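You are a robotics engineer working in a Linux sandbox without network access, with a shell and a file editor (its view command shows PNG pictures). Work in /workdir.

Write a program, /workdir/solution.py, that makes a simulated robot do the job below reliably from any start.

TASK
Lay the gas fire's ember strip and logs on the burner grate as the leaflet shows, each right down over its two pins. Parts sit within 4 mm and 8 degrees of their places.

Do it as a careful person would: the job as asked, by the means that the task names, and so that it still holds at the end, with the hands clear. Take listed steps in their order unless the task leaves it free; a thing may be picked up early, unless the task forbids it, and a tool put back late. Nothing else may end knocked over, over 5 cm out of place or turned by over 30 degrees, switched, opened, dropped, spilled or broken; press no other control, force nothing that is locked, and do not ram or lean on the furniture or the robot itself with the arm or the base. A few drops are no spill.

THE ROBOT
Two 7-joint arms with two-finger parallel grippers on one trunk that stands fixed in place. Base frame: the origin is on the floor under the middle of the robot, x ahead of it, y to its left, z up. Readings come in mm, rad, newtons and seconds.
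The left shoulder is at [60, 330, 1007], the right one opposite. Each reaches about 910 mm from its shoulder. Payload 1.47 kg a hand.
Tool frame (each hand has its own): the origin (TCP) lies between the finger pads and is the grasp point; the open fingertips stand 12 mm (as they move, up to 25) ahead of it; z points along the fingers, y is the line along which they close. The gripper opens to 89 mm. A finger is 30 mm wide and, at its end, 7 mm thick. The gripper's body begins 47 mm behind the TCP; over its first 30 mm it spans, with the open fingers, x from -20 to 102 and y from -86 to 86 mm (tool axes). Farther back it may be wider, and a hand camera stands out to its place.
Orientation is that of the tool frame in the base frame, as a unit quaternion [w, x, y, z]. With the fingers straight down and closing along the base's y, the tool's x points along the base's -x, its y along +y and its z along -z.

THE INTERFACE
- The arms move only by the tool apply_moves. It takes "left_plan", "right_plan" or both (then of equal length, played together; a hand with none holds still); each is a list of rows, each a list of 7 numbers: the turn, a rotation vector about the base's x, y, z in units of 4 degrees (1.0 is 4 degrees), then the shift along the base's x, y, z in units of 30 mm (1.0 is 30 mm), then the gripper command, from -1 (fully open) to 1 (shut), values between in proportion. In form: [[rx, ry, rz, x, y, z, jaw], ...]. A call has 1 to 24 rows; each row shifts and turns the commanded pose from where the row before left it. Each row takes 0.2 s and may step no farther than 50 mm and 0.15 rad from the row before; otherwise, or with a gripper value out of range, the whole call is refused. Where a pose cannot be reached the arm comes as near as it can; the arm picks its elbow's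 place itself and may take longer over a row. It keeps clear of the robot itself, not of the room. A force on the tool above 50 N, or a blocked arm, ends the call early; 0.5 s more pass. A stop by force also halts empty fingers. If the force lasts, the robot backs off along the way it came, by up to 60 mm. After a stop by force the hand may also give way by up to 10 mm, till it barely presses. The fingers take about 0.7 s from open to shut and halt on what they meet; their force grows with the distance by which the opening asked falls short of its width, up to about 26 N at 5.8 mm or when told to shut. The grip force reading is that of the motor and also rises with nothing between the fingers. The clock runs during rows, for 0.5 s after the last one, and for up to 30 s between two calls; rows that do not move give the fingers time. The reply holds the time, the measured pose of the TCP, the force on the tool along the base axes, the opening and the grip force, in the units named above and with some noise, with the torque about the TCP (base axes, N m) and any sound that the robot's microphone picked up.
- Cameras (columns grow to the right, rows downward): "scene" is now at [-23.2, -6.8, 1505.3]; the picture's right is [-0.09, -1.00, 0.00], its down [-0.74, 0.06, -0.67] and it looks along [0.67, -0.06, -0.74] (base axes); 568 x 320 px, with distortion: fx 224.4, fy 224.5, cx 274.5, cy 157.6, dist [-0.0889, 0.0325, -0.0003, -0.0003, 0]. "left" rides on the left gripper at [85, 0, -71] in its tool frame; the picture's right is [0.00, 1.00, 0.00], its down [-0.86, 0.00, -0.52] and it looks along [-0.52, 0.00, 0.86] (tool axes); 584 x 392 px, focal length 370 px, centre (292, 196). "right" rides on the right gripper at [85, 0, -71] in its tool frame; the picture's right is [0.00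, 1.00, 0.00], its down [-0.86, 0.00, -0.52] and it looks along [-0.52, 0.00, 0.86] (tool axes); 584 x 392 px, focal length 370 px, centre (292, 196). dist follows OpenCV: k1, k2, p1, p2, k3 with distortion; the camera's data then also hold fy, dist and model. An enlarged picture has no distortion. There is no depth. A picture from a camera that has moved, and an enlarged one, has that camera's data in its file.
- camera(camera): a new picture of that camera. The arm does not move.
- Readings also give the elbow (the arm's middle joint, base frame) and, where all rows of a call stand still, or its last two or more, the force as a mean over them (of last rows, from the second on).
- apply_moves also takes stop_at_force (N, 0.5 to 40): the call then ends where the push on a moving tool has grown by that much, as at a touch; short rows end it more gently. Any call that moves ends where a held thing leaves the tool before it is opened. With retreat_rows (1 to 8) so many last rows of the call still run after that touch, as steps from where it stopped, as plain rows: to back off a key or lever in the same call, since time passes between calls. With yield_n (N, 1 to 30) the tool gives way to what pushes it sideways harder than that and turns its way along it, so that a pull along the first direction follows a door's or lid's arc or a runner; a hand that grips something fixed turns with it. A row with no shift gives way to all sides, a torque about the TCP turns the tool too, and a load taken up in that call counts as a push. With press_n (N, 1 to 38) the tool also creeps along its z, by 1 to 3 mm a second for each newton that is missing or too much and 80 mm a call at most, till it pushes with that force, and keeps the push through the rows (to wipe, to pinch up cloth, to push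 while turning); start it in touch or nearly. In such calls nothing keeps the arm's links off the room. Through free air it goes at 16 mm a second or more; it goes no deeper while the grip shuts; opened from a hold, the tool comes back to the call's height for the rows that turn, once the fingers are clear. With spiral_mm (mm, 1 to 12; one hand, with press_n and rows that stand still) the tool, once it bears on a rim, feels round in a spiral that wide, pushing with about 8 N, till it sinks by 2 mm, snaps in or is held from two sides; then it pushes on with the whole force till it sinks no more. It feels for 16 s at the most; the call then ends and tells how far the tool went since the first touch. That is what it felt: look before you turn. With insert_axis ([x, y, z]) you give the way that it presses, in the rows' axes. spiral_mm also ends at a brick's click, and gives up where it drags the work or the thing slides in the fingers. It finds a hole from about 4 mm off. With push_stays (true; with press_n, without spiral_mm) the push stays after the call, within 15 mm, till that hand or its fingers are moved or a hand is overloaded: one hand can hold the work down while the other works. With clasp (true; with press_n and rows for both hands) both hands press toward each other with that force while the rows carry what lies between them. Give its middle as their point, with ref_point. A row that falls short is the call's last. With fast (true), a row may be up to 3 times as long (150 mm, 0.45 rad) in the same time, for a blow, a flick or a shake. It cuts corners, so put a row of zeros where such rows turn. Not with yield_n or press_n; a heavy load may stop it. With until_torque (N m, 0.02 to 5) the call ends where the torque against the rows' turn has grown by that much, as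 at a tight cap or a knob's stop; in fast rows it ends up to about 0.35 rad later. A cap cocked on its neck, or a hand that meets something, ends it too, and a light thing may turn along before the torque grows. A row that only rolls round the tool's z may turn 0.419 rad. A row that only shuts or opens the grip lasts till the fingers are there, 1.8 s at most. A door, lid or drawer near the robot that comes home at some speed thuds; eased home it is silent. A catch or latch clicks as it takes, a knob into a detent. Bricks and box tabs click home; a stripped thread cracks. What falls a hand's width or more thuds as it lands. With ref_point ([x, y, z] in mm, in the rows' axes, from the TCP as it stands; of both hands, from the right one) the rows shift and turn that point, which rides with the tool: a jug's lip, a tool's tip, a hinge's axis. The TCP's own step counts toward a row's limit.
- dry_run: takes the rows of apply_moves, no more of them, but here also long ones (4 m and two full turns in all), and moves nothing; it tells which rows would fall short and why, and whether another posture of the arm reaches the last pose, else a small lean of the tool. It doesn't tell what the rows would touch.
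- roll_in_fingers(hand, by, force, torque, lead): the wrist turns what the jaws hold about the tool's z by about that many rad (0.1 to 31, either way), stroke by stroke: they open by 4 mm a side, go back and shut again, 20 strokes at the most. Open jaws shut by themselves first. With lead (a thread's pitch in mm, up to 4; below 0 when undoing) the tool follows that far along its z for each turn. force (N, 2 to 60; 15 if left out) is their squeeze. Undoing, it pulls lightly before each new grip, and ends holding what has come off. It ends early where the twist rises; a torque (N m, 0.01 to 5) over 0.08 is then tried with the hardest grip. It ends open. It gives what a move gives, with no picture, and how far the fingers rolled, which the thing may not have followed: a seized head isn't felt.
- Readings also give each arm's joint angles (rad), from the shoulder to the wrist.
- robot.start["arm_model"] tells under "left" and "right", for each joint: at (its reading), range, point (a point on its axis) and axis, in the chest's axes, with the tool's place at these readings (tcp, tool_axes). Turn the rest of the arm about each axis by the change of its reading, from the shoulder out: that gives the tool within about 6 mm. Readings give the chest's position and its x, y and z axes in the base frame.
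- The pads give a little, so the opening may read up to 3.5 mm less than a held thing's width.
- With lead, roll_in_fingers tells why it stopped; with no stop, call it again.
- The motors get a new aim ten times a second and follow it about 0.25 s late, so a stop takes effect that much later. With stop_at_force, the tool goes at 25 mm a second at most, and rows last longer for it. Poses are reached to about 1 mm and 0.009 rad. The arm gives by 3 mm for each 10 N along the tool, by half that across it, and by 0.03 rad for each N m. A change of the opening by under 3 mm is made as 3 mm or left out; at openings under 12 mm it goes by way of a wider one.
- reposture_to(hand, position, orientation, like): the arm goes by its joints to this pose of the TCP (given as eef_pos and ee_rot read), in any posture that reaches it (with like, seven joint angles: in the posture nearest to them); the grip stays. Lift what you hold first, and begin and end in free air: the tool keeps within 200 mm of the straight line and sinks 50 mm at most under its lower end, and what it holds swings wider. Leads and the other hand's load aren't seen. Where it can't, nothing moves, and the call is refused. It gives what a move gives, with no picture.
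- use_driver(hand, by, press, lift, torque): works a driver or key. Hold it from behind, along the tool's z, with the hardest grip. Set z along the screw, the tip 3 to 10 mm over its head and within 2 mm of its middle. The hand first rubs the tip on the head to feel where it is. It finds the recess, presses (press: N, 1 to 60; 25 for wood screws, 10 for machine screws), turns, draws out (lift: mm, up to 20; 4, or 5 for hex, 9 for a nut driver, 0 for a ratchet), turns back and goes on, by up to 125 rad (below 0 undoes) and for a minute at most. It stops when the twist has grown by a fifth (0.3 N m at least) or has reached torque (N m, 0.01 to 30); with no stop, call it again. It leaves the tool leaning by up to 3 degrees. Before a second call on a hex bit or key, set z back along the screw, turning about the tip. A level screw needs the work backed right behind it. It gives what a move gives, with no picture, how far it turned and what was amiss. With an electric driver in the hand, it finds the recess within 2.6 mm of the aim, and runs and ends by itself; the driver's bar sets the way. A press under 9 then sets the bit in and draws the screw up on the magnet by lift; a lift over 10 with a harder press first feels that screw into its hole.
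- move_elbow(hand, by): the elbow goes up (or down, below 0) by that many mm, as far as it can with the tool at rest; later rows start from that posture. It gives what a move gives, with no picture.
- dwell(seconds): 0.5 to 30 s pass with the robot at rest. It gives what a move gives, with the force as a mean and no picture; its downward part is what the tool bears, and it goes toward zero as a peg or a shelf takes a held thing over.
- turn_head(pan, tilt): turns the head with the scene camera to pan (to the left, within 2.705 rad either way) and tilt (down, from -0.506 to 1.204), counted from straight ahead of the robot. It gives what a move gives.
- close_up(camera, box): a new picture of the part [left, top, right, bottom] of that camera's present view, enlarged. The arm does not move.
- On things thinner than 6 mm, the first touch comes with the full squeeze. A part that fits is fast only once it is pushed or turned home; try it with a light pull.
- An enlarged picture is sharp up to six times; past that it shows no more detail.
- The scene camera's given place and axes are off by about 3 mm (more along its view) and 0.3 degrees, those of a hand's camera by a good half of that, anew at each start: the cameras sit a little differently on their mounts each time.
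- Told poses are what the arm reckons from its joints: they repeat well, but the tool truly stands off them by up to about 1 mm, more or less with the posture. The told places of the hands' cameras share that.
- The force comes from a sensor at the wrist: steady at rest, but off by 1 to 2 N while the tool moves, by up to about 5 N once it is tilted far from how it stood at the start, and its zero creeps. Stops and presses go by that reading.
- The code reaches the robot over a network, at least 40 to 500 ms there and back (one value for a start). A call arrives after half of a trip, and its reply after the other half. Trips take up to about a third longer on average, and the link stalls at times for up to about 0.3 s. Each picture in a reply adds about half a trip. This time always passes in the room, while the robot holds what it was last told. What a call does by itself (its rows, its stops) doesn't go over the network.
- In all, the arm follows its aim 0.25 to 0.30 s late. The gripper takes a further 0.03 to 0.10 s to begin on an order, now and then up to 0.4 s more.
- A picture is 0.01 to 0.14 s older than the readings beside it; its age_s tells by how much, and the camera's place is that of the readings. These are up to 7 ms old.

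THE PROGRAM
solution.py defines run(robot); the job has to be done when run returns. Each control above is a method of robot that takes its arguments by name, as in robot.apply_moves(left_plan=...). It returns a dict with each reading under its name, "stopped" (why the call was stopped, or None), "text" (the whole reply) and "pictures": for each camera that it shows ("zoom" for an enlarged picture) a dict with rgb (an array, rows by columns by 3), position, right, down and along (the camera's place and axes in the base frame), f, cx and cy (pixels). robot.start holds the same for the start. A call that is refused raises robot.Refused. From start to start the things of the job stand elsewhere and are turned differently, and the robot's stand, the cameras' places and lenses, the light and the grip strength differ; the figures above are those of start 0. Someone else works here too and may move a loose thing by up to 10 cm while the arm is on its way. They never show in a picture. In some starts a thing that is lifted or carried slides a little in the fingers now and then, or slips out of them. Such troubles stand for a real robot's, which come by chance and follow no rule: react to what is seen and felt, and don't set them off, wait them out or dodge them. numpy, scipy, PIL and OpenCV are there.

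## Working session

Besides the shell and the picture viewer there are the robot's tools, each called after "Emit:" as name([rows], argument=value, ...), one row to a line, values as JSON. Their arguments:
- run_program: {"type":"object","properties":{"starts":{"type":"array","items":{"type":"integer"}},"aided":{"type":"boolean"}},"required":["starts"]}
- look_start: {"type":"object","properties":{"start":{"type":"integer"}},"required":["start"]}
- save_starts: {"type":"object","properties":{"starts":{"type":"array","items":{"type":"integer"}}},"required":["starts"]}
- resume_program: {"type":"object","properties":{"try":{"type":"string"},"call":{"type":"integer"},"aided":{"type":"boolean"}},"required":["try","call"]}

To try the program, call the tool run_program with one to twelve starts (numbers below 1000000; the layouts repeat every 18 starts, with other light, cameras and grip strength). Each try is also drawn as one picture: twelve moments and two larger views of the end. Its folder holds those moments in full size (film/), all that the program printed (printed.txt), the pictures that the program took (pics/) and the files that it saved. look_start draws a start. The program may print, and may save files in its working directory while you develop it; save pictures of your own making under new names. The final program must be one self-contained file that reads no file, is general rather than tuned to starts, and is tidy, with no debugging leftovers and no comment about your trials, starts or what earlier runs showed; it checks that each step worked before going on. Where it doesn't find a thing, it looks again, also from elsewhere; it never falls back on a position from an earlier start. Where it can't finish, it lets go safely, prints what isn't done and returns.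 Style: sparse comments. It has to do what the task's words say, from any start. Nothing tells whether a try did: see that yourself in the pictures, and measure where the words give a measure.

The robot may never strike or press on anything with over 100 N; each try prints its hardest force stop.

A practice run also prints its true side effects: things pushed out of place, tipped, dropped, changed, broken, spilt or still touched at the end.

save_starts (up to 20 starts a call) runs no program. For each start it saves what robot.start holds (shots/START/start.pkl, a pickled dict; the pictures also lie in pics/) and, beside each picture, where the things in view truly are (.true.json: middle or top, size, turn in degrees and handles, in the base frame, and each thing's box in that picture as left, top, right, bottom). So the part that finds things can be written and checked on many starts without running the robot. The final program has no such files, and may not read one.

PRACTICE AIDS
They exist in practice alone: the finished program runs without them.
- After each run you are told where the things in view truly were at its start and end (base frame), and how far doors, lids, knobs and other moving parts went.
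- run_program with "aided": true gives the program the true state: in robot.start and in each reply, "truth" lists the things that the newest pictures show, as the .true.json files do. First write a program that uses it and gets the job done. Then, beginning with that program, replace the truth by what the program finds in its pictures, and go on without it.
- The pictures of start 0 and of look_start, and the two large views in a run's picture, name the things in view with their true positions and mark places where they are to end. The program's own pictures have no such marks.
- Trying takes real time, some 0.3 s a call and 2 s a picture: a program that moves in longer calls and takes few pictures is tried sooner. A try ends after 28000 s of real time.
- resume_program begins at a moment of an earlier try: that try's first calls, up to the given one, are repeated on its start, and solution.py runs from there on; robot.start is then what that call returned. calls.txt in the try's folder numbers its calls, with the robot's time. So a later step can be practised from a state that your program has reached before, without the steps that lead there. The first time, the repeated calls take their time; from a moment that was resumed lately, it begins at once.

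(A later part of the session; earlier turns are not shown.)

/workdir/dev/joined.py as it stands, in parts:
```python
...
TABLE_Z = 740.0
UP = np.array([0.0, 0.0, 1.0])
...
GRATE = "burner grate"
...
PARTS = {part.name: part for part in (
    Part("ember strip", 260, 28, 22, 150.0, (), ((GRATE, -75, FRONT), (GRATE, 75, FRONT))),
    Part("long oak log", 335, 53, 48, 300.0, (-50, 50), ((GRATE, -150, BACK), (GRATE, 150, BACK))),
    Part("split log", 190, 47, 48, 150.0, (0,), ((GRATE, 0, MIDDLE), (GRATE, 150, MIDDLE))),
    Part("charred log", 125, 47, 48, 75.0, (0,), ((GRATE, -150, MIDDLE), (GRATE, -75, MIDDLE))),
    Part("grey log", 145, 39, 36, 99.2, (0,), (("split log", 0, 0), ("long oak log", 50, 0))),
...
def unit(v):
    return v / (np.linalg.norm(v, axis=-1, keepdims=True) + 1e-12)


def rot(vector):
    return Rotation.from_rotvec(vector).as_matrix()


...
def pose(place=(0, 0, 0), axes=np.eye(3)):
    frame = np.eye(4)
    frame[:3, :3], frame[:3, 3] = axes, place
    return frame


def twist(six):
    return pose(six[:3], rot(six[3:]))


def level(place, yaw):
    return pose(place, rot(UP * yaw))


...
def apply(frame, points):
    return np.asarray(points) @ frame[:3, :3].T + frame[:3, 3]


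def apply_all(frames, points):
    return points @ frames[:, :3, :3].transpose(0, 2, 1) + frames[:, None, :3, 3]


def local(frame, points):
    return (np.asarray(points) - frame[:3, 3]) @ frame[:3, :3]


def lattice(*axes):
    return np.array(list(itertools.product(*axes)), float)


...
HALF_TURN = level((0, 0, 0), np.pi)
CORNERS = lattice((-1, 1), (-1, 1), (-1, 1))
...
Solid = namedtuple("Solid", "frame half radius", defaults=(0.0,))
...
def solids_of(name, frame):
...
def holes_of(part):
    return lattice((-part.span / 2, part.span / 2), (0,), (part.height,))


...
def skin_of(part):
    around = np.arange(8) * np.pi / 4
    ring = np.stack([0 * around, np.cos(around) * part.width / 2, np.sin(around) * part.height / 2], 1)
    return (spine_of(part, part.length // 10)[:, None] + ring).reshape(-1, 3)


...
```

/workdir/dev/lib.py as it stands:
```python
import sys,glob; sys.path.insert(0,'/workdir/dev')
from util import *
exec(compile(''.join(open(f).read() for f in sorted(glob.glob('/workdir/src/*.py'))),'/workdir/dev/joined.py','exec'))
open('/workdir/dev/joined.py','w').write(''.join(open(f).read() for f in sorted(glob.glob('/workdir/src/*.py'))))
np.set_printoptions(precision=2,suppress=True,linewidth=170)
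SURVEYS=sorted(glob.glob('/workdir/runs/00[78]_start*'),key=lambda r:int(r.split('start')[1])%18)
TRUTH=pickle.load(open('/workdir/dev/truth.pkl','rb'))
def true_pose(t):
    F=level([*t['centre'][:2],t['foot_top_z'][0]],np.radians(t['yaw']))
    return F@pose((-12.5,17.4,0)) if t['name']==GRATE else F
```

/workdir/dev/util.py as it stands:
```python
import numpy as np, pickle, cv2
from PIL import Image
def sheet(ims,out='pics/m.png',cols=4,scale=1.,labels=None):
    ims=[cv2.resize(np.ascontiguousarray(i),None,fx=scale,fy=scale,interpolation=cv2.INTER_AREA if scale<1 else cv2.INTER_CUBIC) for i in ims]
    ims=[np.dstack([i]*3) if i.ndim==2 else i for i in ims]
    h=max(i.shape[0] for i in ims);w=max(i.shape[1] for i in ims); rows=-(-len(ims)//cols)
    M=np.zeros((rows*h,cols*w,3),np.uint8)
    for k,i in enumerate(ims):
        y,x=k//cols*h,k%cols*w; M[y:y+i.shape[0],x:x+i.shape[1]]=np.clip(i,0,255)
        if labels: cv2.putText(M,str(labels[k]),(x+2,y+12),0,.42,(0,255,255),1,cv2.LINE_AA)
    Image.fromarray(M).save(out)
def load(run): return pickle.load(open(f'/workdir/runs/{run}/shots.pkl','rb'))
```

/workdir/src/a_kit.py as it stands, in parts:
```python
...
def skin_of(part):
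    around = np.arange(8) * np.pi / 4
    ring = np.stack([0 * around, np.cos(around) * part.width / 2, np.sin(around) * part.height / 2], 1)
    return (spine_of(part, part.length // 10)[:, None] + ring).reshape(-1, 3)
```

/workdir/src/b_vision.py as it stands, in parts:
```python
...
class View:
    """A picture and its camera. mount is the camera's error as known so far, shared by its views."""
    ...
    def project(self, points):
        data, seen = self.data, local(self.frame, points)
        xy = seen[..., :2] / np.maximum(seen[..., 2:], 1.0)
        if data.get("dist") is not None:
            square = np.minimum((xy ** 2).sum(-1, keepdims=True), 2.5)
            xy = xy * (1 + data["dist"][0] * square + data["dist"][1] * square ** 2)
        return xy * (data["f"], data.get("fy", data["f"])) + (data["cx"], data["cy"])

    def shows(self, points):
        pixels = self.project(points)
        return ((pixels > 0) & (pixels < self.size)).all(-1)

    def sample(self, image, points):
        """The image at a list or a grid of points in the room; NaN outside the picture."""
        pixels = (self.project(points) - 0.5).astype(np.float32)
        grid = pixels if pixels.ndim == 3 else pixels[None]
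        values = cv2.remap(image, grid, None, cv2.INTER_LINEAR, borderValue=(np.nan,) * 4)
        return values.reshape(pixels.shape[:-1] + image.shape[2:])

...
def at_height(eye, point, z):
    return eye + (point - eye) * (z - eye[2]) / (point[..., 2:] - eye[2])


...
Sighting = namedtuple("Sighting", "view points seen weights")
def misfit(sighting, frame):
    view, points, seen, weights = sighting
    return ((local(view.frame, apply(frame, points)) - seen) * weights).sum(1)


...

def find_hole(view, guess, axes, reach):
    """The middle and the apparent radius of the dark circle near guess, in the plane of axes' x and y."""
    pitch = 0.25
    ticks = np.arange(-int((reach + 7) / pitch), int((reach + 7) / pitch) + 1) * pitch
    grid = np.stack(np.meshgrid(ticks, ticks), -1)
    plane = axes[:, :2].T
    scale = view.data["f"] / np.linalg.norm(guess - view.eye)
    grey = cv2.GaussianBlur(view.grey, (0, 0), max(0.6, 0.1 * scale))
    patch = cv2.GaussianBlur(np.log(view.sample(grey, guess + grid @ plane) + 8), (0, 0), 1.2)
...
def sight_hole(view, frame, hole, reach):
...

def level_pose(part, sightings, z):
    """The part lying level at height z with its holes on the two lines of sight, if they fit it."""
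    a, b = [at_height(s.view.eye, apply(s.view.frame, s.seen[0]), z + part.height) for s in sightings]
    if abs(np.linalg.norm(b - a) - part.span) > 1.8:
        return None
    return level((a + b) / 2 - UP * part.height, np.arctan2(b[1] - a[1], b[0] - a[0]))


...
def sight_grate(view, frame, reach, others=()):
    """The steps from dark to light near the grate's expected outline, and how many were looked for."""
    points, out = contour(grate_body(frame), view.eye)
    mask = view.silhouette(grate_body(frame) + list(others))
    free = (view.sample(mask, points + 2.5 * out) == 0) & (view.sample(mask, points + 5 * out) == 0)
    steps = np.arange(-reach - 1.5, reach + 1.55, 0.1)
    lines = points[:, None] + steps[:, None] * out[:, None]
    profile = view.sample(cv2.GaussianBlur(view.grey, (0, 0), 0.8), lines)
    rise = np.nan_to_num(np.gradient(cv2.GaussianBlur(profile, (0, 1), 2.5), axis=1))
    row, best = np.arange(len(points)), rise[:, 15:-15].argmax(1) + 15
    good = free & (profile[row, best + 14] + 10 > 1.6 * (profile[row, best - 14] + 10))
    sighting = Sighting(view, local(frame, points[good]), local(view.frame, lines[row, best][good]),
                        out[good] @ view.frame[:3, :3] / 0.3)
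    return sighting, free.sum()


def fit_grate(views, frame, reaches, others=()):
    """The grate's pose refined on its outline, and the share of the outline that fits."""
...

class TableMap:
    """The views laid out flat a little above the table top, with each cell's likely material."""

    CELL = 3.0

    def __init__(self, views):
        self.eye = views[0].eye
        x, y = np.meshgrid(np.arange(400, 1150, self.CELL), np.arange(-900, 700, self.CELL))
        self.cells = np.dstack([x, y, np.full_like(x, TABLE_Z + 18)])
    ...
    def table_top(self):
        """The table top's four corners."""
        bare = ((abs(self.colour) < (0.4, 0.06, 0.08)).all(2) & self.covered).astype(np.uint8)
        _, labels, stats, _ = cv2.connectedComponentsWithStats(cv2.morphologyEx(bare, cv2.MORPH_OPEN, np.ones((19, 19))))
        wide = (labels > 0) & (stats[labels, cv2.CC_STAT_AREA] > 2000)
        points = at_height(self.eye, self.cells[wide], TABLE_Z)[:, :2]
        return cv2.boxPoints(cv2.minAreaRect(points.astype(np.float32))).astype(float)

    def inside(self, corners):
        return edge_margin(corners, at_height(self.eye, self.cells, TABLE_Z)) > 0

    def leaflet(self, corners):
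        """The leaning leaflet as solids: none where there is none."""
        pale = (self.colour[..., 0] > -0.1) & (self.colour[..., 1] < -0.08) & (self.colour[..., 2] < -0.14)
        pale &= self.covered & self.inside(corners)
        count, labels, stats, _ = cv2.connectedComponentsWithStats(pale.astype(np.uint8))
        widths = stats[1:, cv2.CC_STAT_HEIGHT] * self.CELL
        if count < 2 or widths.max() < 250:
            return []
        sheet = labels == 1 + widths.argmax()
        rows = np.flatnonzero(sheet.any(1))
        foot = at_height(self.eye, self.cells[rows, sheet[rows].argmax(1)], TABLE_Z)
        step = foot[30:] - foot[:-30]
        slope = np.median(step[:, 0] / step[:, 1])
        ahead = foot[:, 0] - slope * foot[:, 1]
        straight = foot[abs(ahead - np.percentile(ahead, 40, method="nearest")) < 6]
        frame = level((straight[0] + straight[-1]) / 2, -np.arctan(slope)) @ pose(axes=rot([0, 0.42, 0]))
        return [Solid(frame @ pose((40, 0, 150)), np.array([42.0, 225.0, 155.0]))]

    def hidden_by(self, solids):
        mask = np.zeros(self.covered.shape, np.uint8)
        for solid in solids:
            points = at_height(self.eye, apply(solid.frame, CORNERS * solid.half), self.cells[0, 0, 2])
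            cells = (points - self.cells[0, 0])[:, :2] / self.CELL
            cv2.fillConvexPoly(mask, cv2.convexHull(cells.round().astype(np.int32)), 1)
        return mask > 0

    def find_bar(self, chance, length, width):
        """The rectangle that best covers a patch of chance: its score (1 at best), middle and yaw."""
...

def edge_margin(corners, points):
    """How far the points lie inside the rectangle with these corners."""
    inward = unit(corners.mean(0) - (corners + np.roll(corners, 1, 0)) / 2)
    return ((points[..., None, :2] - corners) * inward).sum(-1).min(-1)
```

View /workdir/pics/m.png

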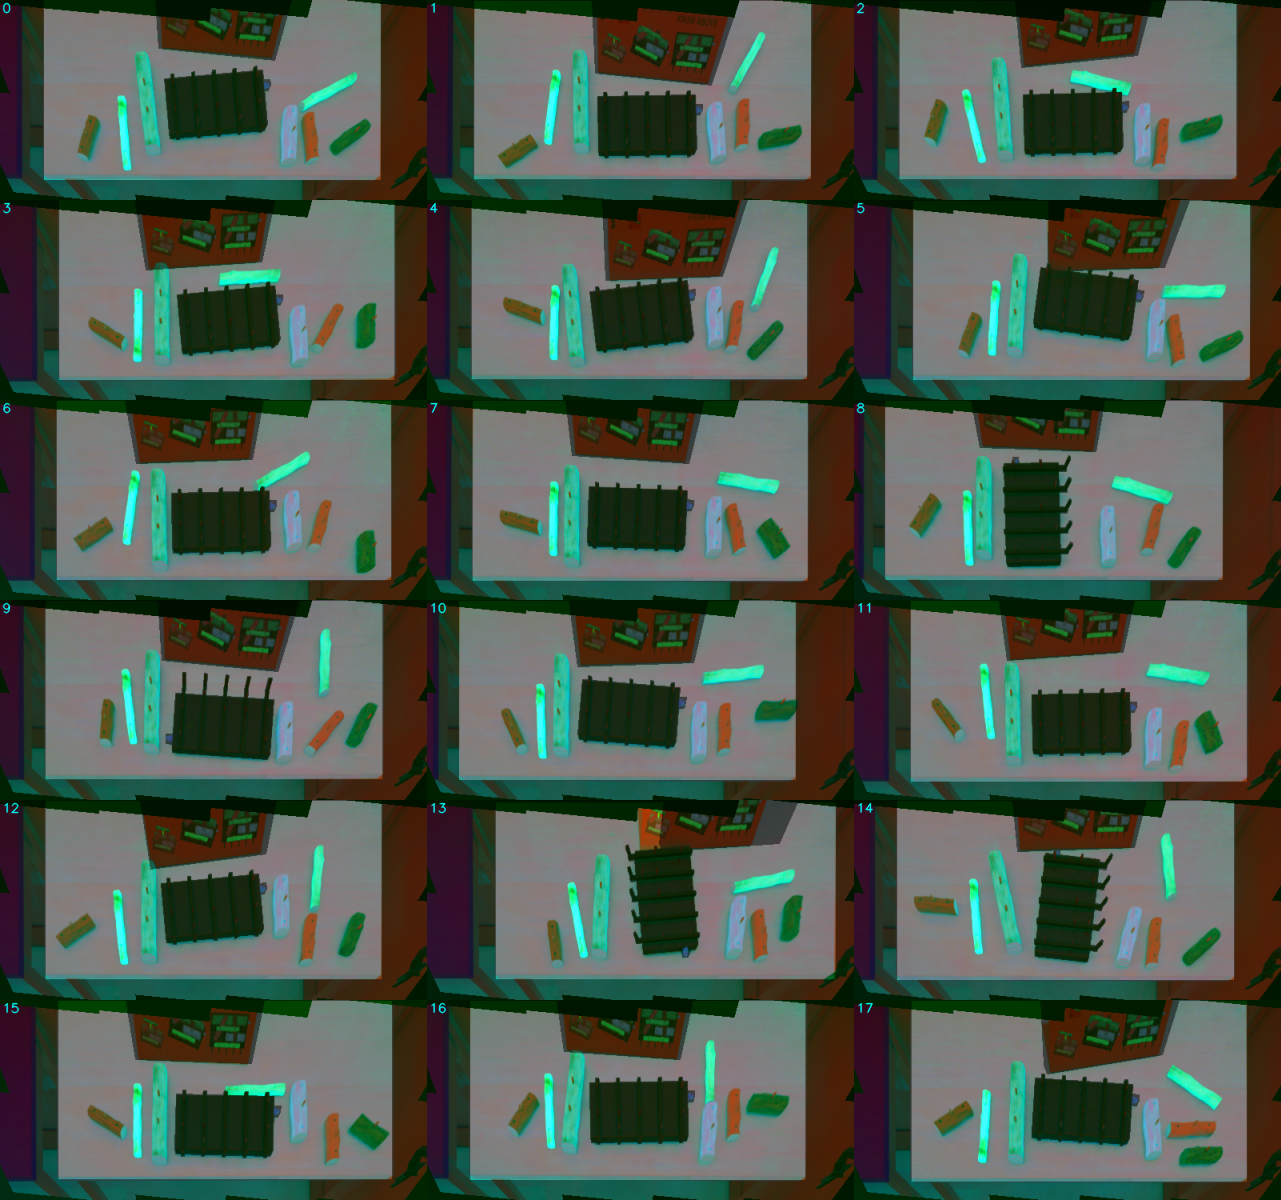

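```bash
cd /workdir; python3 - <<'E'
s=open('src/b_vision.py').read()
a=s.index("        ahead = foot[:, 0] - slope * foot[:, 1]"); b=s.index("    def hidden_by(self, solids):")
s=s[:a]+'''        ahead = np.percentile(foot[:, 0] - slope * foot[:, 1], 30)
        frame = level((ahead, 0, TABLE_Z), -np.arctan(slope)) @ pose(axes=rot([0, 0.42, 0]))
        eye, cells = local(frame, self.eye), local(frame, self.cells[sheet])
        middle = np.percentile(at_height(eye[::-1], cells[:, ::-1], 0)[:, 1], (1, 99)).mean()
        return [Solid(frame @ pose((40, middle, 150)), np.array([42.0, 220.0, 155.0]))]

'''+s[b:]
a=s.index("def edge_margin(corners, points):")
s=s[:a].rstrip()+'''

    def find_part(self, part, free):
        """The part's rough pose on the table, or None."""
        chance = (self.chance[part.name] + self.chance[GRATE] * (part.name == "charred log")) * free
        score, middle, yaw = self.find_bar(chance, part.length, part.width * 1.2)
        if score < 0.4:
            return None
        middle = at_height(self.eye, middle, TABLE_Z + part.height / 2) - UP * part.height / 2
        shifts, turns = np.arange(-10, 11, 2), np.linspace(-50, 50, 21) / part.length
        frames = np.array([level(middle + (x, y, 0), yaw + turn) for x, y, turn in lattice(shifts, shifts, turns)])
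        cells = self.cell_of(apply_all(frames, skin_of(part))).astype(np.float32)
        return frames[cv2.remap(cv2.GaussianBlur(chance, (0, 0), 1.5), cells, None, cv2.INTER_LINEAR).sum(1).argmax()]


'''+s[a:]
s=s.replace('''    def hidden_by(self, solids):
        mask = np.zeros(self.covered.shape, np.uint8)
        for solid in solids:
            points = at_height(self.eye, apply(solid.frame, CORNERS * solid.half), self.cells[0, 0, 2])
            cells = (points - self.cells[0, 0])[:, :2] / self.CELL
''','''    def cell_of(self, points):
        return (at_height(self.eye, points, self.cells[0, 0, 2]) - self.cells[0, 0])[..., :2] / self.CELL

    def hidden_by(self, solids):
        mask = np.zeros(self.covered.shape, np.uint8)
        for solid in solids:
            cells = self.cell_of(apply(solid.frame, CORNERS * solid.half))
''')
s=s.replace('''class TableMap:''','''def calibrate(views, mounts, frame):
    """Fits the cameras' mounts and the grate's pose to all views of it; gives that pose and how well it fits."""
    mount_play = np.array([2.0, 2.0, 3.0, 0.004, 0.004, 0.004])
    arm_play = np.array([0.5, 0.5, 0.5, 0.001, 0.001, 0.001])
    riding = [view.mount is not mounts["scene"] for view in views]

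    def unpack(x):
        for mount, part in zip(mounts.values(), x[3:].reshape(-1, 6)):
            mount[:] = part * mount_play
        return frame @ level((20 * x[0], 20 * x[1], 0), 0.1 * x[2])

    def errors(x):
        grate, slack = unpack(x), x[21:].reshape(-1, 6) * arm_play
        return np.concatenate([0.3 * misfit(sighting, grate @ twist(six * rides))
                               for sighting, six, rides in zip(sightings, slack, riding)] + [x])

    x = np.zeros(21 + 6 * len(views))
    for reach in (12, 6, 3, 1.5):
        grate = unpack(x)
        sightings, counts = zip(*[sight_grate(view, grate, reach) for view in views])
        result = least_squares(errors, x, loss="soft_l1", max_nfev=8)
        x = result.x
    return unpack(x), (abs(result.fun[:-len(x)]) < 0.8).sum() / max(sum(counts), 40)


class TableMap:''')
open('src/b_vision.py','w').write(s)
E
cat > dev/t2.py <<'E'
from lib import *
import time
ROOM={}
for k,r in enumerate(SURVEYS):
    t0=time.time(); mounts={c:np.zeros(6) for c in ('scene','left','right')}
    V=[View(s,mounts['scene']) for s in load(r.split('/')[-1]) if s['tag']=='tile']
    M=TableMap(V); top=M.table_top(); leaf=M.leaflet(top); ROOM[k]=(top,[tuple(s) for s in leaf])
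    free=M.inside(top)&~M.hidden_by(leaf)
    sc,c,yaw=M.find_bar((M.chance[GRATE]+M.chance['charred log'])*free,365,210)
    c=at_height(M.eye,c,TABLE_Z+28)-28*UP
    fits=[fit_grate(V,level(c,yaw+a),(14,8,4,2)) for a in (0,np.pi)]
    G,sh=max(fits,key=lambda f:f[1]); T=true_pose(TRUTH[k][GRATE])
    G,sh=calibrate(V,mounts,G); off=T@np.linalg.inv(G)
    print(k,'share %.2f'%sh,mounts['scene']*[1,1,1,1e3,1e3,1e3],'flip %.2f'%fit_grate(V,G@HALF_TURN,(14,8,4,2))[1],'leaf',leaf[0].frame[:2,3].round(),end='\n    ')
    M=TableMap(V);free&=~M.hidden_by(solids_of(GRATE,G))
    for n,p in PARTS.items():
        F=M.find_part(p,free)
        S=[]
        for h in holes_of(p):
            v=max(V,key=lambda v:np.minimum(v.project(apply(F,h)),v.size-v.project(apply(F,h))).min())
            S.append(sight_hole(v,F,h,16))
        if None in S: print(n[:4],'MISS',[s is None for s in S],end=' | '); continue
        L=level_pose(p,S,TABLE_Z)
        a, b = [at_height(s.view.eye, apply(s.view.frame, s.seen[0]), TABLE_Z + p.height) for s in S]
        print(n[:4],'%.0f %.1f'%(np.linalg.norm(np.array([a,b])-apply(F,holes_of(p)),axis=1).max(),np.linalg.norm(a-b)-p.span),end=' | ')
    print('%.1fs'%(time.time()-t0))
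pickle.dump(ROOM,open('dev/room.pkl','wb'))
E
python3 dev/t2.py; python3 -c "import numpy,scipy,cv2;print(numpy.__version__,scipy.__version__,cv2.__version__)"
```

```text
0 share 0.53 [-0.02 -0.54 -1.16 -2.99  2.14 -2.21] flip 0.36 leaf [1074. -126.]
    embe 2 -0.2 | long 12 -0.3 | spli 11 -0.4 | char 4 -0.3 | grey MISS [False, True] | birc 17 -0.3 | thin 7 -0.5 | 4.1s
1 share 0.52 [ 0.02  1.05  2.97  2.09 -1.8   1.86] flip 0.34 leaf [ 976. -161.]
    embe 2 -0.0 | long 12 0.7 | spli 9 -0.0 | char MISS [False, True] | grey 6 -0.1 | birc 11 0.6 | thin MISS [True, True] | 4.1s
2 share 0.47 [ 0.02  1.57  7.82  3.24 -1.17  1.21] flip 0.31 leaf [1046. -136.]
    embe 3 -0.6 | long 14 0.3 | spli 9 -0.1 | char 4 0.3 | grey 12 -0.7 | birc 14 -0.2 | thin 0 -0.4 | 4.3s
3 share 0.47 [ 0.03  0.41  0.9   1.83 -3.01  3.15] flip 0.31 leaf [1026.  -59.]
    embe 1 0.1 | long 9 -0.1 | spli 10 -0.0 | char 3 0.1 | grey 11 -0.3 | birc MISS [True, True] | thin 4 -0.1 | 4.2s
4 share 0.52 [ 0.01  0.31  0.76 -0.37 -0.57  0.59] flip 0.34 leaf [ 976. -191.]
    embe 4 -0.4 | long 11 -0.0 | spli 10 -0.1 | char MISS [True, False] | grey 8 -0.1 | birc MISS [False, True] | thin MISS [True, True] | 4.0s
5 share 0.48 [ 0.01  0.24  0.68 -1.93 -0.77  0.79] flip 0.32 leaf [1012. -237.]
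    embe 4 -0.3 | long 12 -0.1 | spli 13 -0.1 | char 5 -0.5 | grey 17 -0.3 | birc MISS [False, True] | thin 6 -0.1 | 4.2s
6 share 0.43 [-0.01  0.19  0.19  5.21  0.36 -0.38] flip 0.29 leaf [1044.  -26.]
    embe 1 0.5 | long 12 1.0 | spli 9 0.3 | char 2 0.3 | grey 7 0.1 | birc 17 0.1 | thin 15 -0.0 | 4.1s
7 share 0.50 [-0.    0.06 -0.01  2.9  -0.1   0.09] flip 0.32 leaf [1054.  -70.]
    embe 2 -0.0 | long 9 0.2 | spli 11 0.4 | char 3 -0.1 | grey 9 -0.1 | birc MISS [False, True] | thin 5 -0.5 | 4.3s
8 share 0.68 [-0.01  0.98  3.04 -1.17  0.93 -0.93] flip 0.28 leaf [1091.    7.]
    embe 3 -0.3 | long 11 0.2 | spli 11 0.2 | char 3 -0.6 | grey 11 -0.3 | birc 15 -0.3 | thin 3 -0.4 | 4.2s
9 share 0.64 [  0.03  -2.44 -30.68 -34.88  -1.61   1.52] flip 0.44 leaf [1029. -137.]
    embe 4 -4.7 | long 17 -9.7 | spli 13 -3.4 | char 5 -2.5 | grey 18 -2.4 | birc MISS [True, True] | thin MISS [False, True] | 4.1s
10 share 0.53 [-0.01  0.07  0.11  1.26  0.89 -0.9 ] flip 0.36 leaf [1034.  -80.]
    embe 2 -0.1 | long 13 0.2 | spli 10 0.1 | char 2 -0.2 | grey 15 0.1 | birc 11 -0.1 | thin 6 -0.3 | 4.0s
11 share 0.47 [ 0.01  0.94  2.46  2.3  -0.36  0.38] flip 0.32 leaf [1063.  -87.]
    embe 3 0.2 | long 15 0.6 | spli 10 -0.1 | char MISS [True, False] | grey 16 0.4 | birc 11 -0.2 | thin 7 -0.3 | 4.1s
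12 share 0.50 [-0.02 -0.58 -1.38 -1.34  2.2  -2.26] flip 0.32 leaf [1044.  -60.]
    embe 4 0.2 | long 10 1.1 | spli 14 0.1 | char 4 0.3 | grey 5 -0.1 | birc 14 0.1 | thin 16 0.6 | 4.2s
13 share 0.64 [-0.02  0.51  1.64 -6.42  2.19 -2.28] flip 0.25 leaf [1090. -303.]
    embe 4 -0.1 | long 11 0.3 | spli 11 0.1 | char 2 0.1 | grey 16 -0.1 | birc 14 -0.2 | thin 8 0.1 | 3.9s
14 share 0.64 [ 0.    1.27  4.92 -0.14  0.33 -0.31] flip 0.27 leaf [1089. -130.]
    embe 1 -0.1 | long 14 0.5 | spli 9 -0.2 | char 2 -0.2 | grey 7 0.1 | birc 14 -0.3 | thin 11 0.0 | 3.8s
15 share 0.39 [ 0.02 -0.08 -0.36  3.57 -2.4   2.47] flip 0.26 leaf [1040.  -29.]
    embe 2 0.2 | long 9 0.7 | spli 11 0.4 | char 1 -0.3 | grey 9 0.1 | birc 10 -0.1 | thin 5 -0.2 | 3.8s
16 share 0.52 [-0.01 -0.21 -0.53  0.56  0.5  -0.51] flip 0.34 leaf [1066.  -39.]
    embe 4 -0.1 | long 7 0.5 | spli 14 0.0 | char 2 -0.7 | grey 11 -0.1 | birc 11 -0.1 | thin 17 0.0 | 3.8s
17 share 0.56 [ -0.06  -2.41 -28.81 -31.24   5.84  -6.46] flip 0.41 leaf [1029. -219.]
    embe 4 -4.7 | long 15 -10.9 | spli 11 -4.4 | char MISS [False, True] | grey 9 -0.7 | birc MISS [True, True] | thin 5 -0.8 | 4.1s
2.3.5 1.16.1 4.12.0
```

```bash
cd /workdir; cat > dev/t3.py <<'E'
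from lib import *
ims=[]
for k in (17,9):
    r=SURVEYS[k]; mounts={c:np.zeros(6) for c in ('scene','left','right')}
    V=[View(s,mounts['scene']) for s in load(r.split('/')[-1]) if s['tag']=='tile']
    G,sh=fit_grate(V,true_pose(TRUTH[k][GRATE]),(14,8,4,2))
    for v in sorted(V,key=lambda v:-sight_grate(v,G,3)[1])[:2]:
        s,n=sight_grate(v,G,12); Z=2
        im=cv2.resize(np.clip((v.rgb/255)**.6*255,0,255).astype(np.uint8),None,fx=Z,fy=Z,interpolation=cv2.INTER_CUBIC)
        for p in v.project(apply(G,s.points)): cv2.circle(im,tuple((p*Z).astype(int)),1,(0,255,0),-1)
        for p in v.project(apply(v.frame,s.seen)): cv2.circle(im,tuple((p*Z).astype(int)),1,(255,0,0),-1)
        ims.append(im)
sheet(ims,cols=2,scale=.8)
E
python3 dev/t3.py
```

```text
(no output)
```

View /workdir/pics/m.png

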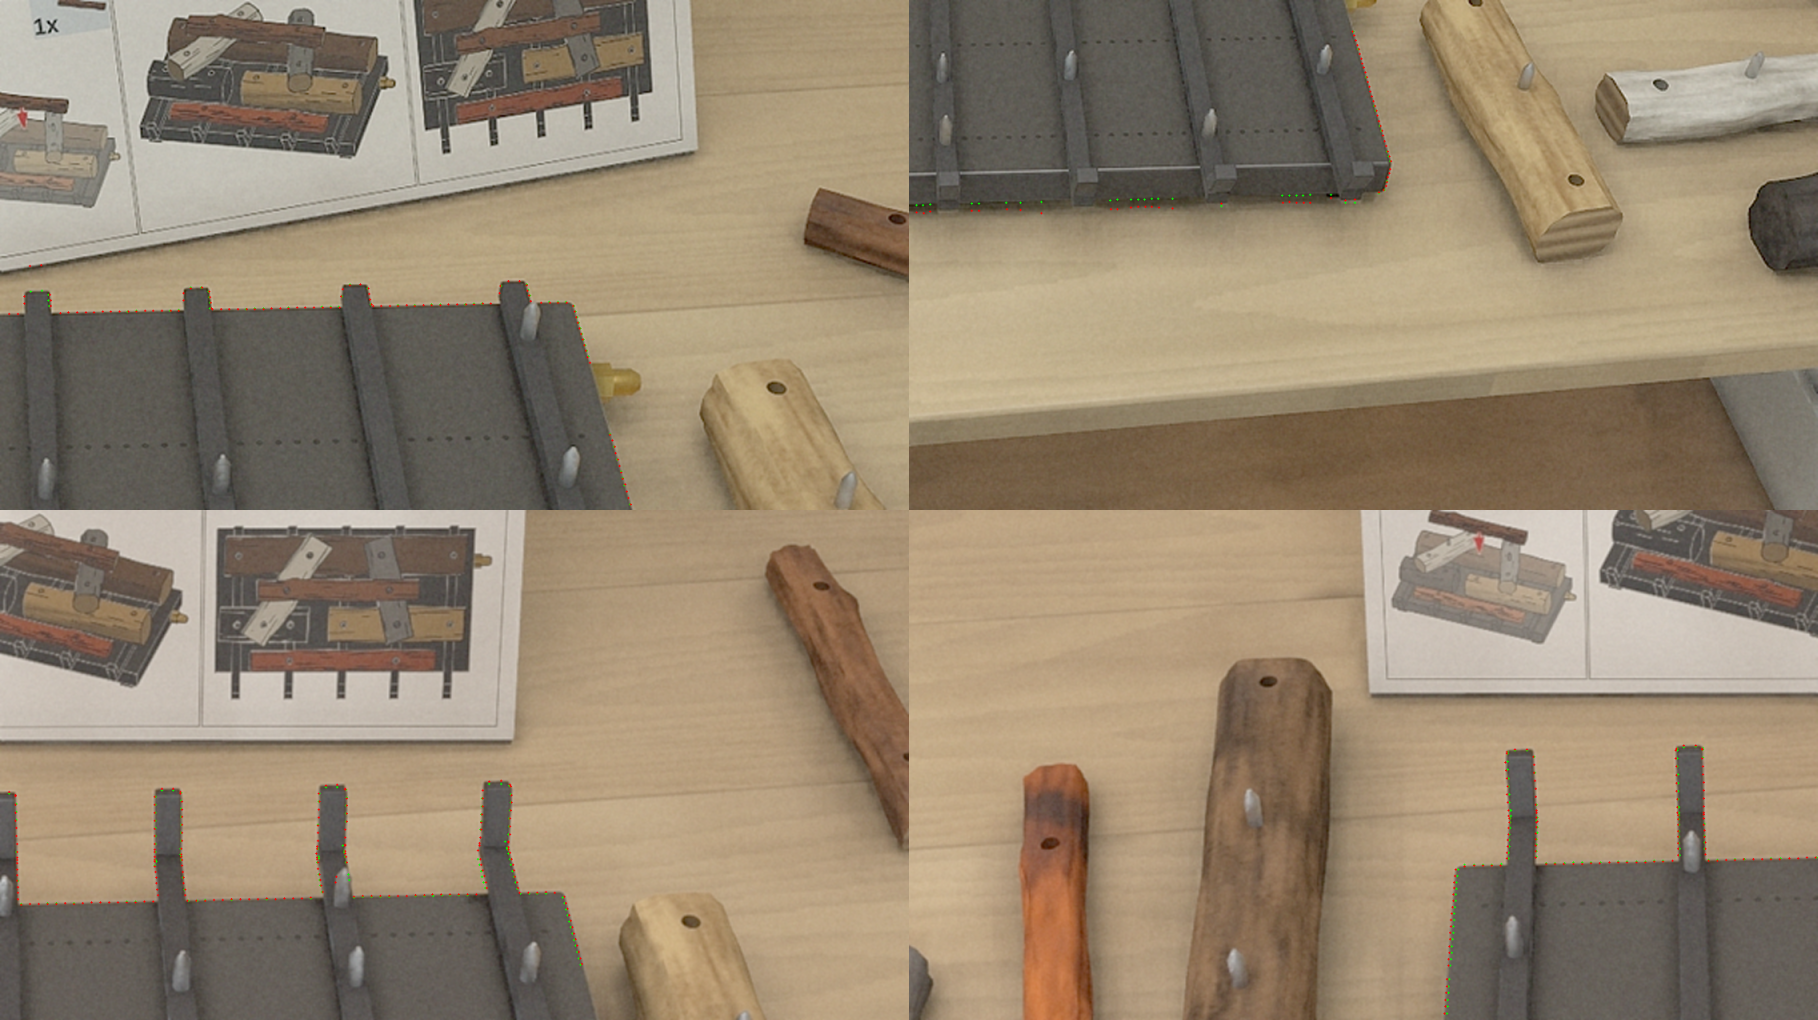

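```bash
cd /workdir; python3 - <<'E'
s=open('src/b_vision.py').read()
s=s.replace('''    steps = np.arange(-reach - 1.5, reach + 1.55, 0.1)
''','''    free &= points[:, 2] > TABLE_Z + 35  # lower edges merge with the shadow
    steps = np.arange(-reach - 1.5, reach + 1.55, 0.1)
''')
s=s.replace('''        cells = self.cell_of(apply_all(frames, skin_of(part))).astype(np.float32)
''','''        skin = skin_of(part)
        facing = (skin - UP * part.height / 2)[:, 1:] @ local(level(middle, yaw), self.eye)[1:] > 0
        cells = self.cell_of(apply_all(frames, skin[facing])).astype(np.float32)
''')
open('src/b_vision.py','w').write(s)
s=open('src/a_kit.py').read()
s=s.replace('''    around = np.arange(8) * np.pi / 4
''','''    around = np.arange(16) * np.pi / 8
''')
open('src/a_kit.py','w').write(s)
E
python3 dev/t2.py
```

```text
0 share 0.67 [-0.02  0.1   0.31 -1.24  2.02 -2.08] flip 0.43 leaf [1074. -126.]
    embe 7 -0.1 | long 14 0.2 | spli 7 -0.2 | char 14 -0.1 | grey MISS [False, True] | birc 15 -0.3 | thin 4 -0.3 | 4.0s
1 share 0.67 [ 0.02  1.26  3.89  3.28 -1.95  2.01] flip 0.42 leaf [ 976. -161.]
    embe 5 0.2 | long 14 1.2 | spli 7 0.1 | char MISS [False, True] | grey 10 -0.1 | birc 8 0.6 | thin 7 0.5 | 4.0s
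2 share 0.58 [ 0.02  1.6   8.26  3.63 -1.25  1.3 ] flip 0.39 leaf [1046. -136.]
    embe 6 -0.6 | long 14 0.5 | spli 8 0.0 | char 10 0.1 | grey 7 -0.5 | birc 14 -0.1 | thin 3 -0.4 | 4.0s
3 share 0.76 [ 0.02  0.24  0.46  2.38 -2.35  2.43] flip 0.46 leaf [1026.  -59.]
    embe 7 0.2 | long 8 0.3 | spli 6 0.2 | char 11 0.2 | grey 4 -0.2 | birc 7 0.3 | thin 3 0.2 | 4.0s
4 share 0.67 [ 0.01  0.48  1.18  0.26 -0.64  0.65] flip 0.42 leaf [ 976. -191.]
    embe 7 -0.3 | long 10 0.2 | spli 7 -0.0 | char 13 0.1 | grey 2 -0.1 | birc 13 0.1 | thin 2 0.0 | 4.0s
5 share 0.63 [ 0.01  0.46  1.21 -1.11 -0.7   0.73] flip 0.39 leaf [1012. -237.]
    embe 5 -0.2 | long 14 0.1 | spli 9 -0.0 | char 15 -0.5 | grey 17 -0.1 | birc MISS [False, True] | thin 6 -0.1 | 4.0s
6 share 0.55 [-0.02 -0.06 -0.4   5.18  0.73 -0.76] flip 0.35 leaf [1044.  -26.]
    embe 7 0.6 | long 12 1.2 | spli 8 0.4 | char 10 0.6 | grey 9 -0.0 | birc 11 0.1 | thin 2 0.1 | 4.0s
7 share 0.64 [-0.    0.19  0.26  3.67 -0.09  0.08] flip 0.39 leaf [1054.  -70.]
    embe 5 0.1 | long 11 0.5 | spli 8 0.5 | char 4 -0.1 | grey 3 -0.1 | birc 14 0.3 | thin 4 -0.4 | 3.7s
8 share 0.73 [-0.01  0.96  2.94 -1.    1.32 -1.33] flip 0.28 leaf [1091.    7.]
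    embe 6 -0.2 | long 11 0.3 | spli 5 0.3 | char 14 -0.5 | grey MISS [False, True] | birc 6 0.3 | thin 5 -0.2 | 3.9s
9 share 0.82 [ 0.03  0.65  1.78 -1.11 -2.8   2.87] flip 0.56 leaf [1029. -137.]
    embe 6 0.5 | long 13 0.7 | spli 10 0.5 | char 15 0.3 | grey 16 0.2 | birc 6 0.1 | thin 4 0.7 | 4.0s
10 share 0.68 [-0.01  0.32  0.66  2.    0.92 -0.93] flip 0.43 leaf [1034.  -80.]
    embe 7 -0.1 | long 13 0.4 | spli 6 0.2 | char 11 -0.2 | grey 12 0.0 | birc 8 -0.1 | thin 3 -0.2 | 3.9s
11 share 0.61 [ 0.    0.83  2.06  2.09  0.05 -0.04] flip 0.38 leaf [1063.  -87.]
    embe 5 0.1 | long 13 0.5 | spli 7 -0.1 | char MISS [True, False] | grey 6 0.3 | birc 5 -0.2 | thin 4 -0.2 | 3.8s
12 share 0.64 [-0.03 -0.45 -1.1  -0.34  2.57 -2.66] flip 0.39 leaf [1044.  -60.]
    embe 6 0.4 | long 7 1.5 | spli 11 0.4 | char 10 0.5 | grey 16 -0.1 | birc MISS [False, True] | thin 5 0.8 | 3.7s
13 share 0.92 [-0.01  0.37  1.24 -6.53  1.63 -1.7 ] flip 0.41 leaf [1090. -303.]
    embe 6 0.0 | long 11 0.4 | spli 12 0.1 | char 9 0.2 | grey 7 -0.1 | birc 12 -0.4 | thin 5 -0.0 | 4.0s
14 share 0.76 [-0.    1.3   5.12  0.19  0.87 -0.86] flip 0.30 leaf [1089. -130.]
    embe 6 -0.0 | long 14 0.4 | spli 7 -0.1 | char 14 0.0 | grey 10 -0.0 | birc 9 -0.4 | thin 3 0.2 | 4.0s
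15 share 0.47 [ 0.02  0.25  0.37  4.48 -2.09  2.15] flip 0.31 leaf [1040.  -29.]
    embe 6 0.3 | long 8 0.9 | spli 11 0.5 | char 2 -0.3 | grey 6 0.1 | birc 4 0.1 | thin 9 -0.1 | 3.9s
16 share 0.67 [-0.    0.03 -0.    1.23  0.28 -0.29] flip 0.41 leaf [1066.  -39.]
    embe 7 0.1 | long 7 0.7 | spli 10 0.1 | char 5 -0.6 | grey 6 0.1 | birc 6 -0.0 | thin 2 0.2 | 4.0s
17 share 0.69 [-0.01  1.44  4.51  5.72  0.7  -0.69] flip 0.41 leaf [1029. -219.]
    embe 6 0.3 | long 12 0.4 | spli 7 -0.2 | char 9 -0.5 | grey 16 -0.2 | birc MISS [True, False] | thin 2 -0.3 | 3.9s
```

```bash
cd /workdir; python3 - <<'E'
s=open('src/b_vision.py').read()
a=s.index("def find_hole("); b=s.index("def level_pose(")
s=s[:a]+'''def dark_circles(view, guess, plane, reach):
    """Yields middle and radius of the hole-like circles near guess in the plane of two axes, the clearest first."""
    pitch = 0.25 if reach < 20 else 0.5
    ticks = np.arange(-int((reach + 7) / pitch), int((reach + 7) / pitch) + 1) * pitch
    grid = np.stack(np.meshgrid(ticks, ticks), -1)
    scale = view.data["f"] / np.linalg.norm(guess - view.eye)
    grey = cv2.GaussianBlur(view.grey, (0, 0), max(0.6, 0.1 * scale))
    patch = cv2.GaussianBlur(np.log(view.sample(grey, guess + grid @ plane) + 8), (0, 0), 0.3 / pitch)
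    slope = np.nan_to_num(np.stack(np.gradient(patch, pitch)[::-1], -1))
    slope /= np.linalg.norm(slope, axis=-1, keepdims=True) + 0.08
    near = grid[abs(ticks) < 6][:, abs(ticks) < 6]
    ring = np.exp(-0.5 * ((np.linalg.norm(near, axis=-1) - HOLE_RADIUS) / 0.35) ** 2)
    kernel = unit(near) * (ring / ring.sum())[..., None]
    score = sum(cv2.filter2D(slope[..., k], -1, kernel[..., k]) for k in (0, 1))
    score[np.linalg.norm(grid, axis=-1) > reach] = 0

    around = np.arange(72) * np.pi / 36
    basis = np.stack([np.cos(around), np.sin(around), np.ones(72)], 1)
    steps = np.linspace(-1.3, 1.3, 53)
    while score.max() > 0.3:
        middle, radius = grid[np.unravel_index(score.argmax(), score.shape)], HOLE_RADIUS
        score[np.linalg.norm(grid - middle, axis=-1) < HOLE_RADIUS] = 0
        for _ in range(2):
            spokes = middle + basis[:, None, :2] * (radius + steps)[:, None]
            profile = cv2.GaussianBlur(view.sample(grey, guess + spokes @ plane), (0, 0), 3, sigmaY=0.8)
            rise = np.nan_to_num(np.gradient(profile, axis=1))
            rim, usable = steps[rise.argmax(1)], rise.max(1) > 0
            weight = usable * 1.0
            for width in (0.6, 0.3, 0.2, 0.15, 0.15):
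                change = np.linalg.lstsq(basis * weight[:, None], rim * weight, rcond=None)[0]
                error = np.abs(rim - basis @ change)
                weight = usable / (1 + (error / width) ** 2)
            middle, radius = middle + change[:2], radius + change[2]
        if (usable & (error < 0.35)).mean() > 0.7:
            yield guess + middle @ plane, radius


def sight_hole(view, frame, hole, reach):
    for middle, radius in dark_circles(view, apply(frame, hole), frame[:3, :2].T, reach):
        seen = local(view.frame, middle)
        far, along = np.linalg.norm(seen), unit(seen)
        if abs(radius - HOLE_RADIUS) < 0.4 + HOLE_RADIUS * reach / far:
            across = unit(np.cross(along, [0, 1, 0]))
            blur = 0.05 + 0.3 * far / view.data["f"]
            weights = np.array([across / 0.5, np.cross(along, across) / 0.5, along * HOLE_RADIUS / (far * blur)])
            return Sighting(view, np.tile(hole, (3, 1)), np.tile(seen * HOLE_RADIUS / radius, (3, 1)), weights)
    return None


def sight_holes(views, part, frame, reach):
    """Each hole as the first of the views that finds it has it."""
    sightings = []
    for hole in holes_of(part):
        point = apply(frame, hole)
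        showing = sorted((view for view in views if view.border(point) > 0), key=lambda view: -view.border(point))
        sightings += itertools.islice(filter(None, (sight_hole(view, frame, hole, reach) for view in showing)), 1)
    return sightings


'''+s[b:]
s=s.replace('''    def shows(self, points):
        pixels = self.project(points)
        return ((pixels > 0) & (pixels < self.size)).all(-1)
''','''    def border(self, points):
        """How many pixels the points lie inside the picture."""
        pixels = self.project(points)
        return np.minimum(pixels, self.size - pixels).min(-1)
''')
s=s.replace('''        skin = skin_of(part)
        facing = (skin - UP * part.height / 2)[:, 1:] @ local(level(middle, yaw), self.eye)[1:] > 0
        cells = self.cell_of(apply_all(frames, skin[facing])).astype(np.float32)
''','''        cells = self.cell_of(apply_all(frames, skin_of(part))).astype(np.float32)
''')
open('src/b_vision.py','w').write(s)
s=open('dev/t2.py').read()
a=s.index("        S=[]"); b=s.index("        L=level_pose")
s=s[:a]+'''        S=sight_holes(V,p,F,30)
        if len(S)<2: print(n[:4],'MISS',len(S),end=' | '); miss.append((V,p,F)); continue
'''+s[b:]
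s=s.replace("ROOM={}","ROOM={};miss=[]")
s+='''
ims=[]
for V,p,F in miss:
    v=max(V,key=lambda v:v.border(F[:3,3])); g=np.stack(np.meshgrid(np.arange(-80,80,.25),np.arange(-40,40,.25),[p.height]),-1)[:,:,0]
    ims.append(np.nan_to_num((v.sample(v.rgb,apply(F,g))/255)**.5*255))
if ims: sheet(ims,cols=2)
'''
open('dev/t2.py','w').write(s)
E
python3 dev/t2.py | grep -v share
```

```text
    embe 2 0.0 | long 14 0.2 | spli 11 -0.2 | char 4 -0.1 | grey 22 -0.4 | birc 17 -0.3 | thin 8 -0.4 | 4.3s
    embe 5 0.2 | long 14 1.2 | spli 10 0.1 | char 2 -0.3 | grey 5 -0.1 | birc 11 0.6 | thin 28 0.5 | 4.1s
    embe 2 -0.5 | long 14 0.4 | spli 9 0.0 | char 1 0.2 | grey 12 -0.6 | birc 15 -0.0 | thin 2 -0.4 | 4.3s
    embe 2 0.2 | long 8 0.3 | spli 9 0.3 | char 2 0.2 | grey 8 -0.2 | birc 15 0.3 | thin 5 0.2 | 4.3s
    embe 3 -0.3 | long 10 0.2 | spli 9 0.0 | char 3 0.0 | grey 9 -0.1 | birc 13 0.0 | thin 22 0.0 | 4.3s
    embe 3 -0.2 | long 14 0.1 | spli 12 -0.1 | char 5 -0.4 | grey 20 -0.2 | birc 19 -0.2 | thin 6 -0.1 | 4.3s
    embe 1 0.6 | long 12 1.2 | spli 9 0.4 | char 3 0.4 | grey 5 -0.0 | birc 14 0.2 | thin 15 0.1 | 4.3s
    embe 2 0.1 | long 11 0.5 | spli 12 0.5 | char 2 -0.1 | grey 8 -0.1 | birc 17 0.2 | thin 3 -0.4 | 4.2s
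    embe 3 -0.3 | long 11 0.3 | spli 11 0.3 | char 3 -0.5 | grey 7 -0.2 | birc 15 -0.3 | thin 3 -0.3 | 4.2s
    embe 2 0.4 | long 13 0.7 | spli 12 0.5 | char 5 0.3 | grey 14 0.1 | birc 13 0.1 | thin 17 0.7 | 4.0s
    embe 2 -0.1 | long 13 0.4 | spli 9 0.2 | char 1 -0.2 | grey 16 0.2 | birc 11 0.0 | thin 8 -0.2 | 4.1s
    embe 5 0.2 | long 15 0.5 | spli 10 -0.2 | char MISS 1 | grey 16 0.2 | birc 11 -0.1 | thin 4 -0.2 | 4.1s
    embe 2 0.4 | long 11 1.5 | spli 12 0.4 | char 2 0.5 | grey 4 -0.1 | birc 13 0.4 | thin 18 0.9 | 4.0s
    embe 3 0.1 | long 13 0.5 | spli 11 0.1 | char 1 0.1 | grey 13 -0.0 | birc 14 -0.3 | thin 9 -0.0 | 4.2s
    embe 4 -0.0 | long 18 0.4 | spli 13 -0.1 | char 3 0.0 | grey 7 -0.0 | birc 11 -0.2 | thin 12 0.1 | 4.0s
    embe 3 0.2 | long 8 1.0 | spli 11 0.6 | char 2 -0.3 | grey 11 0.1 | birc 9 0.1 | thin 8 -0.1 | 4.0s
    embe 3 0.0 | long 7 0.8 | spli 14 0.1 | char 4 -0.7 | grey 13 0.0 | birc 12 -0.1 | thin 16 0.2 | 4.3s
    embe 1 0.3 | long 12 0.4 | spli 11 -0.2 | char 2 -0.4 | grey 6 -0.2 | birc 19 -0.5 | thin 2 -0.3 | 4.2s
```

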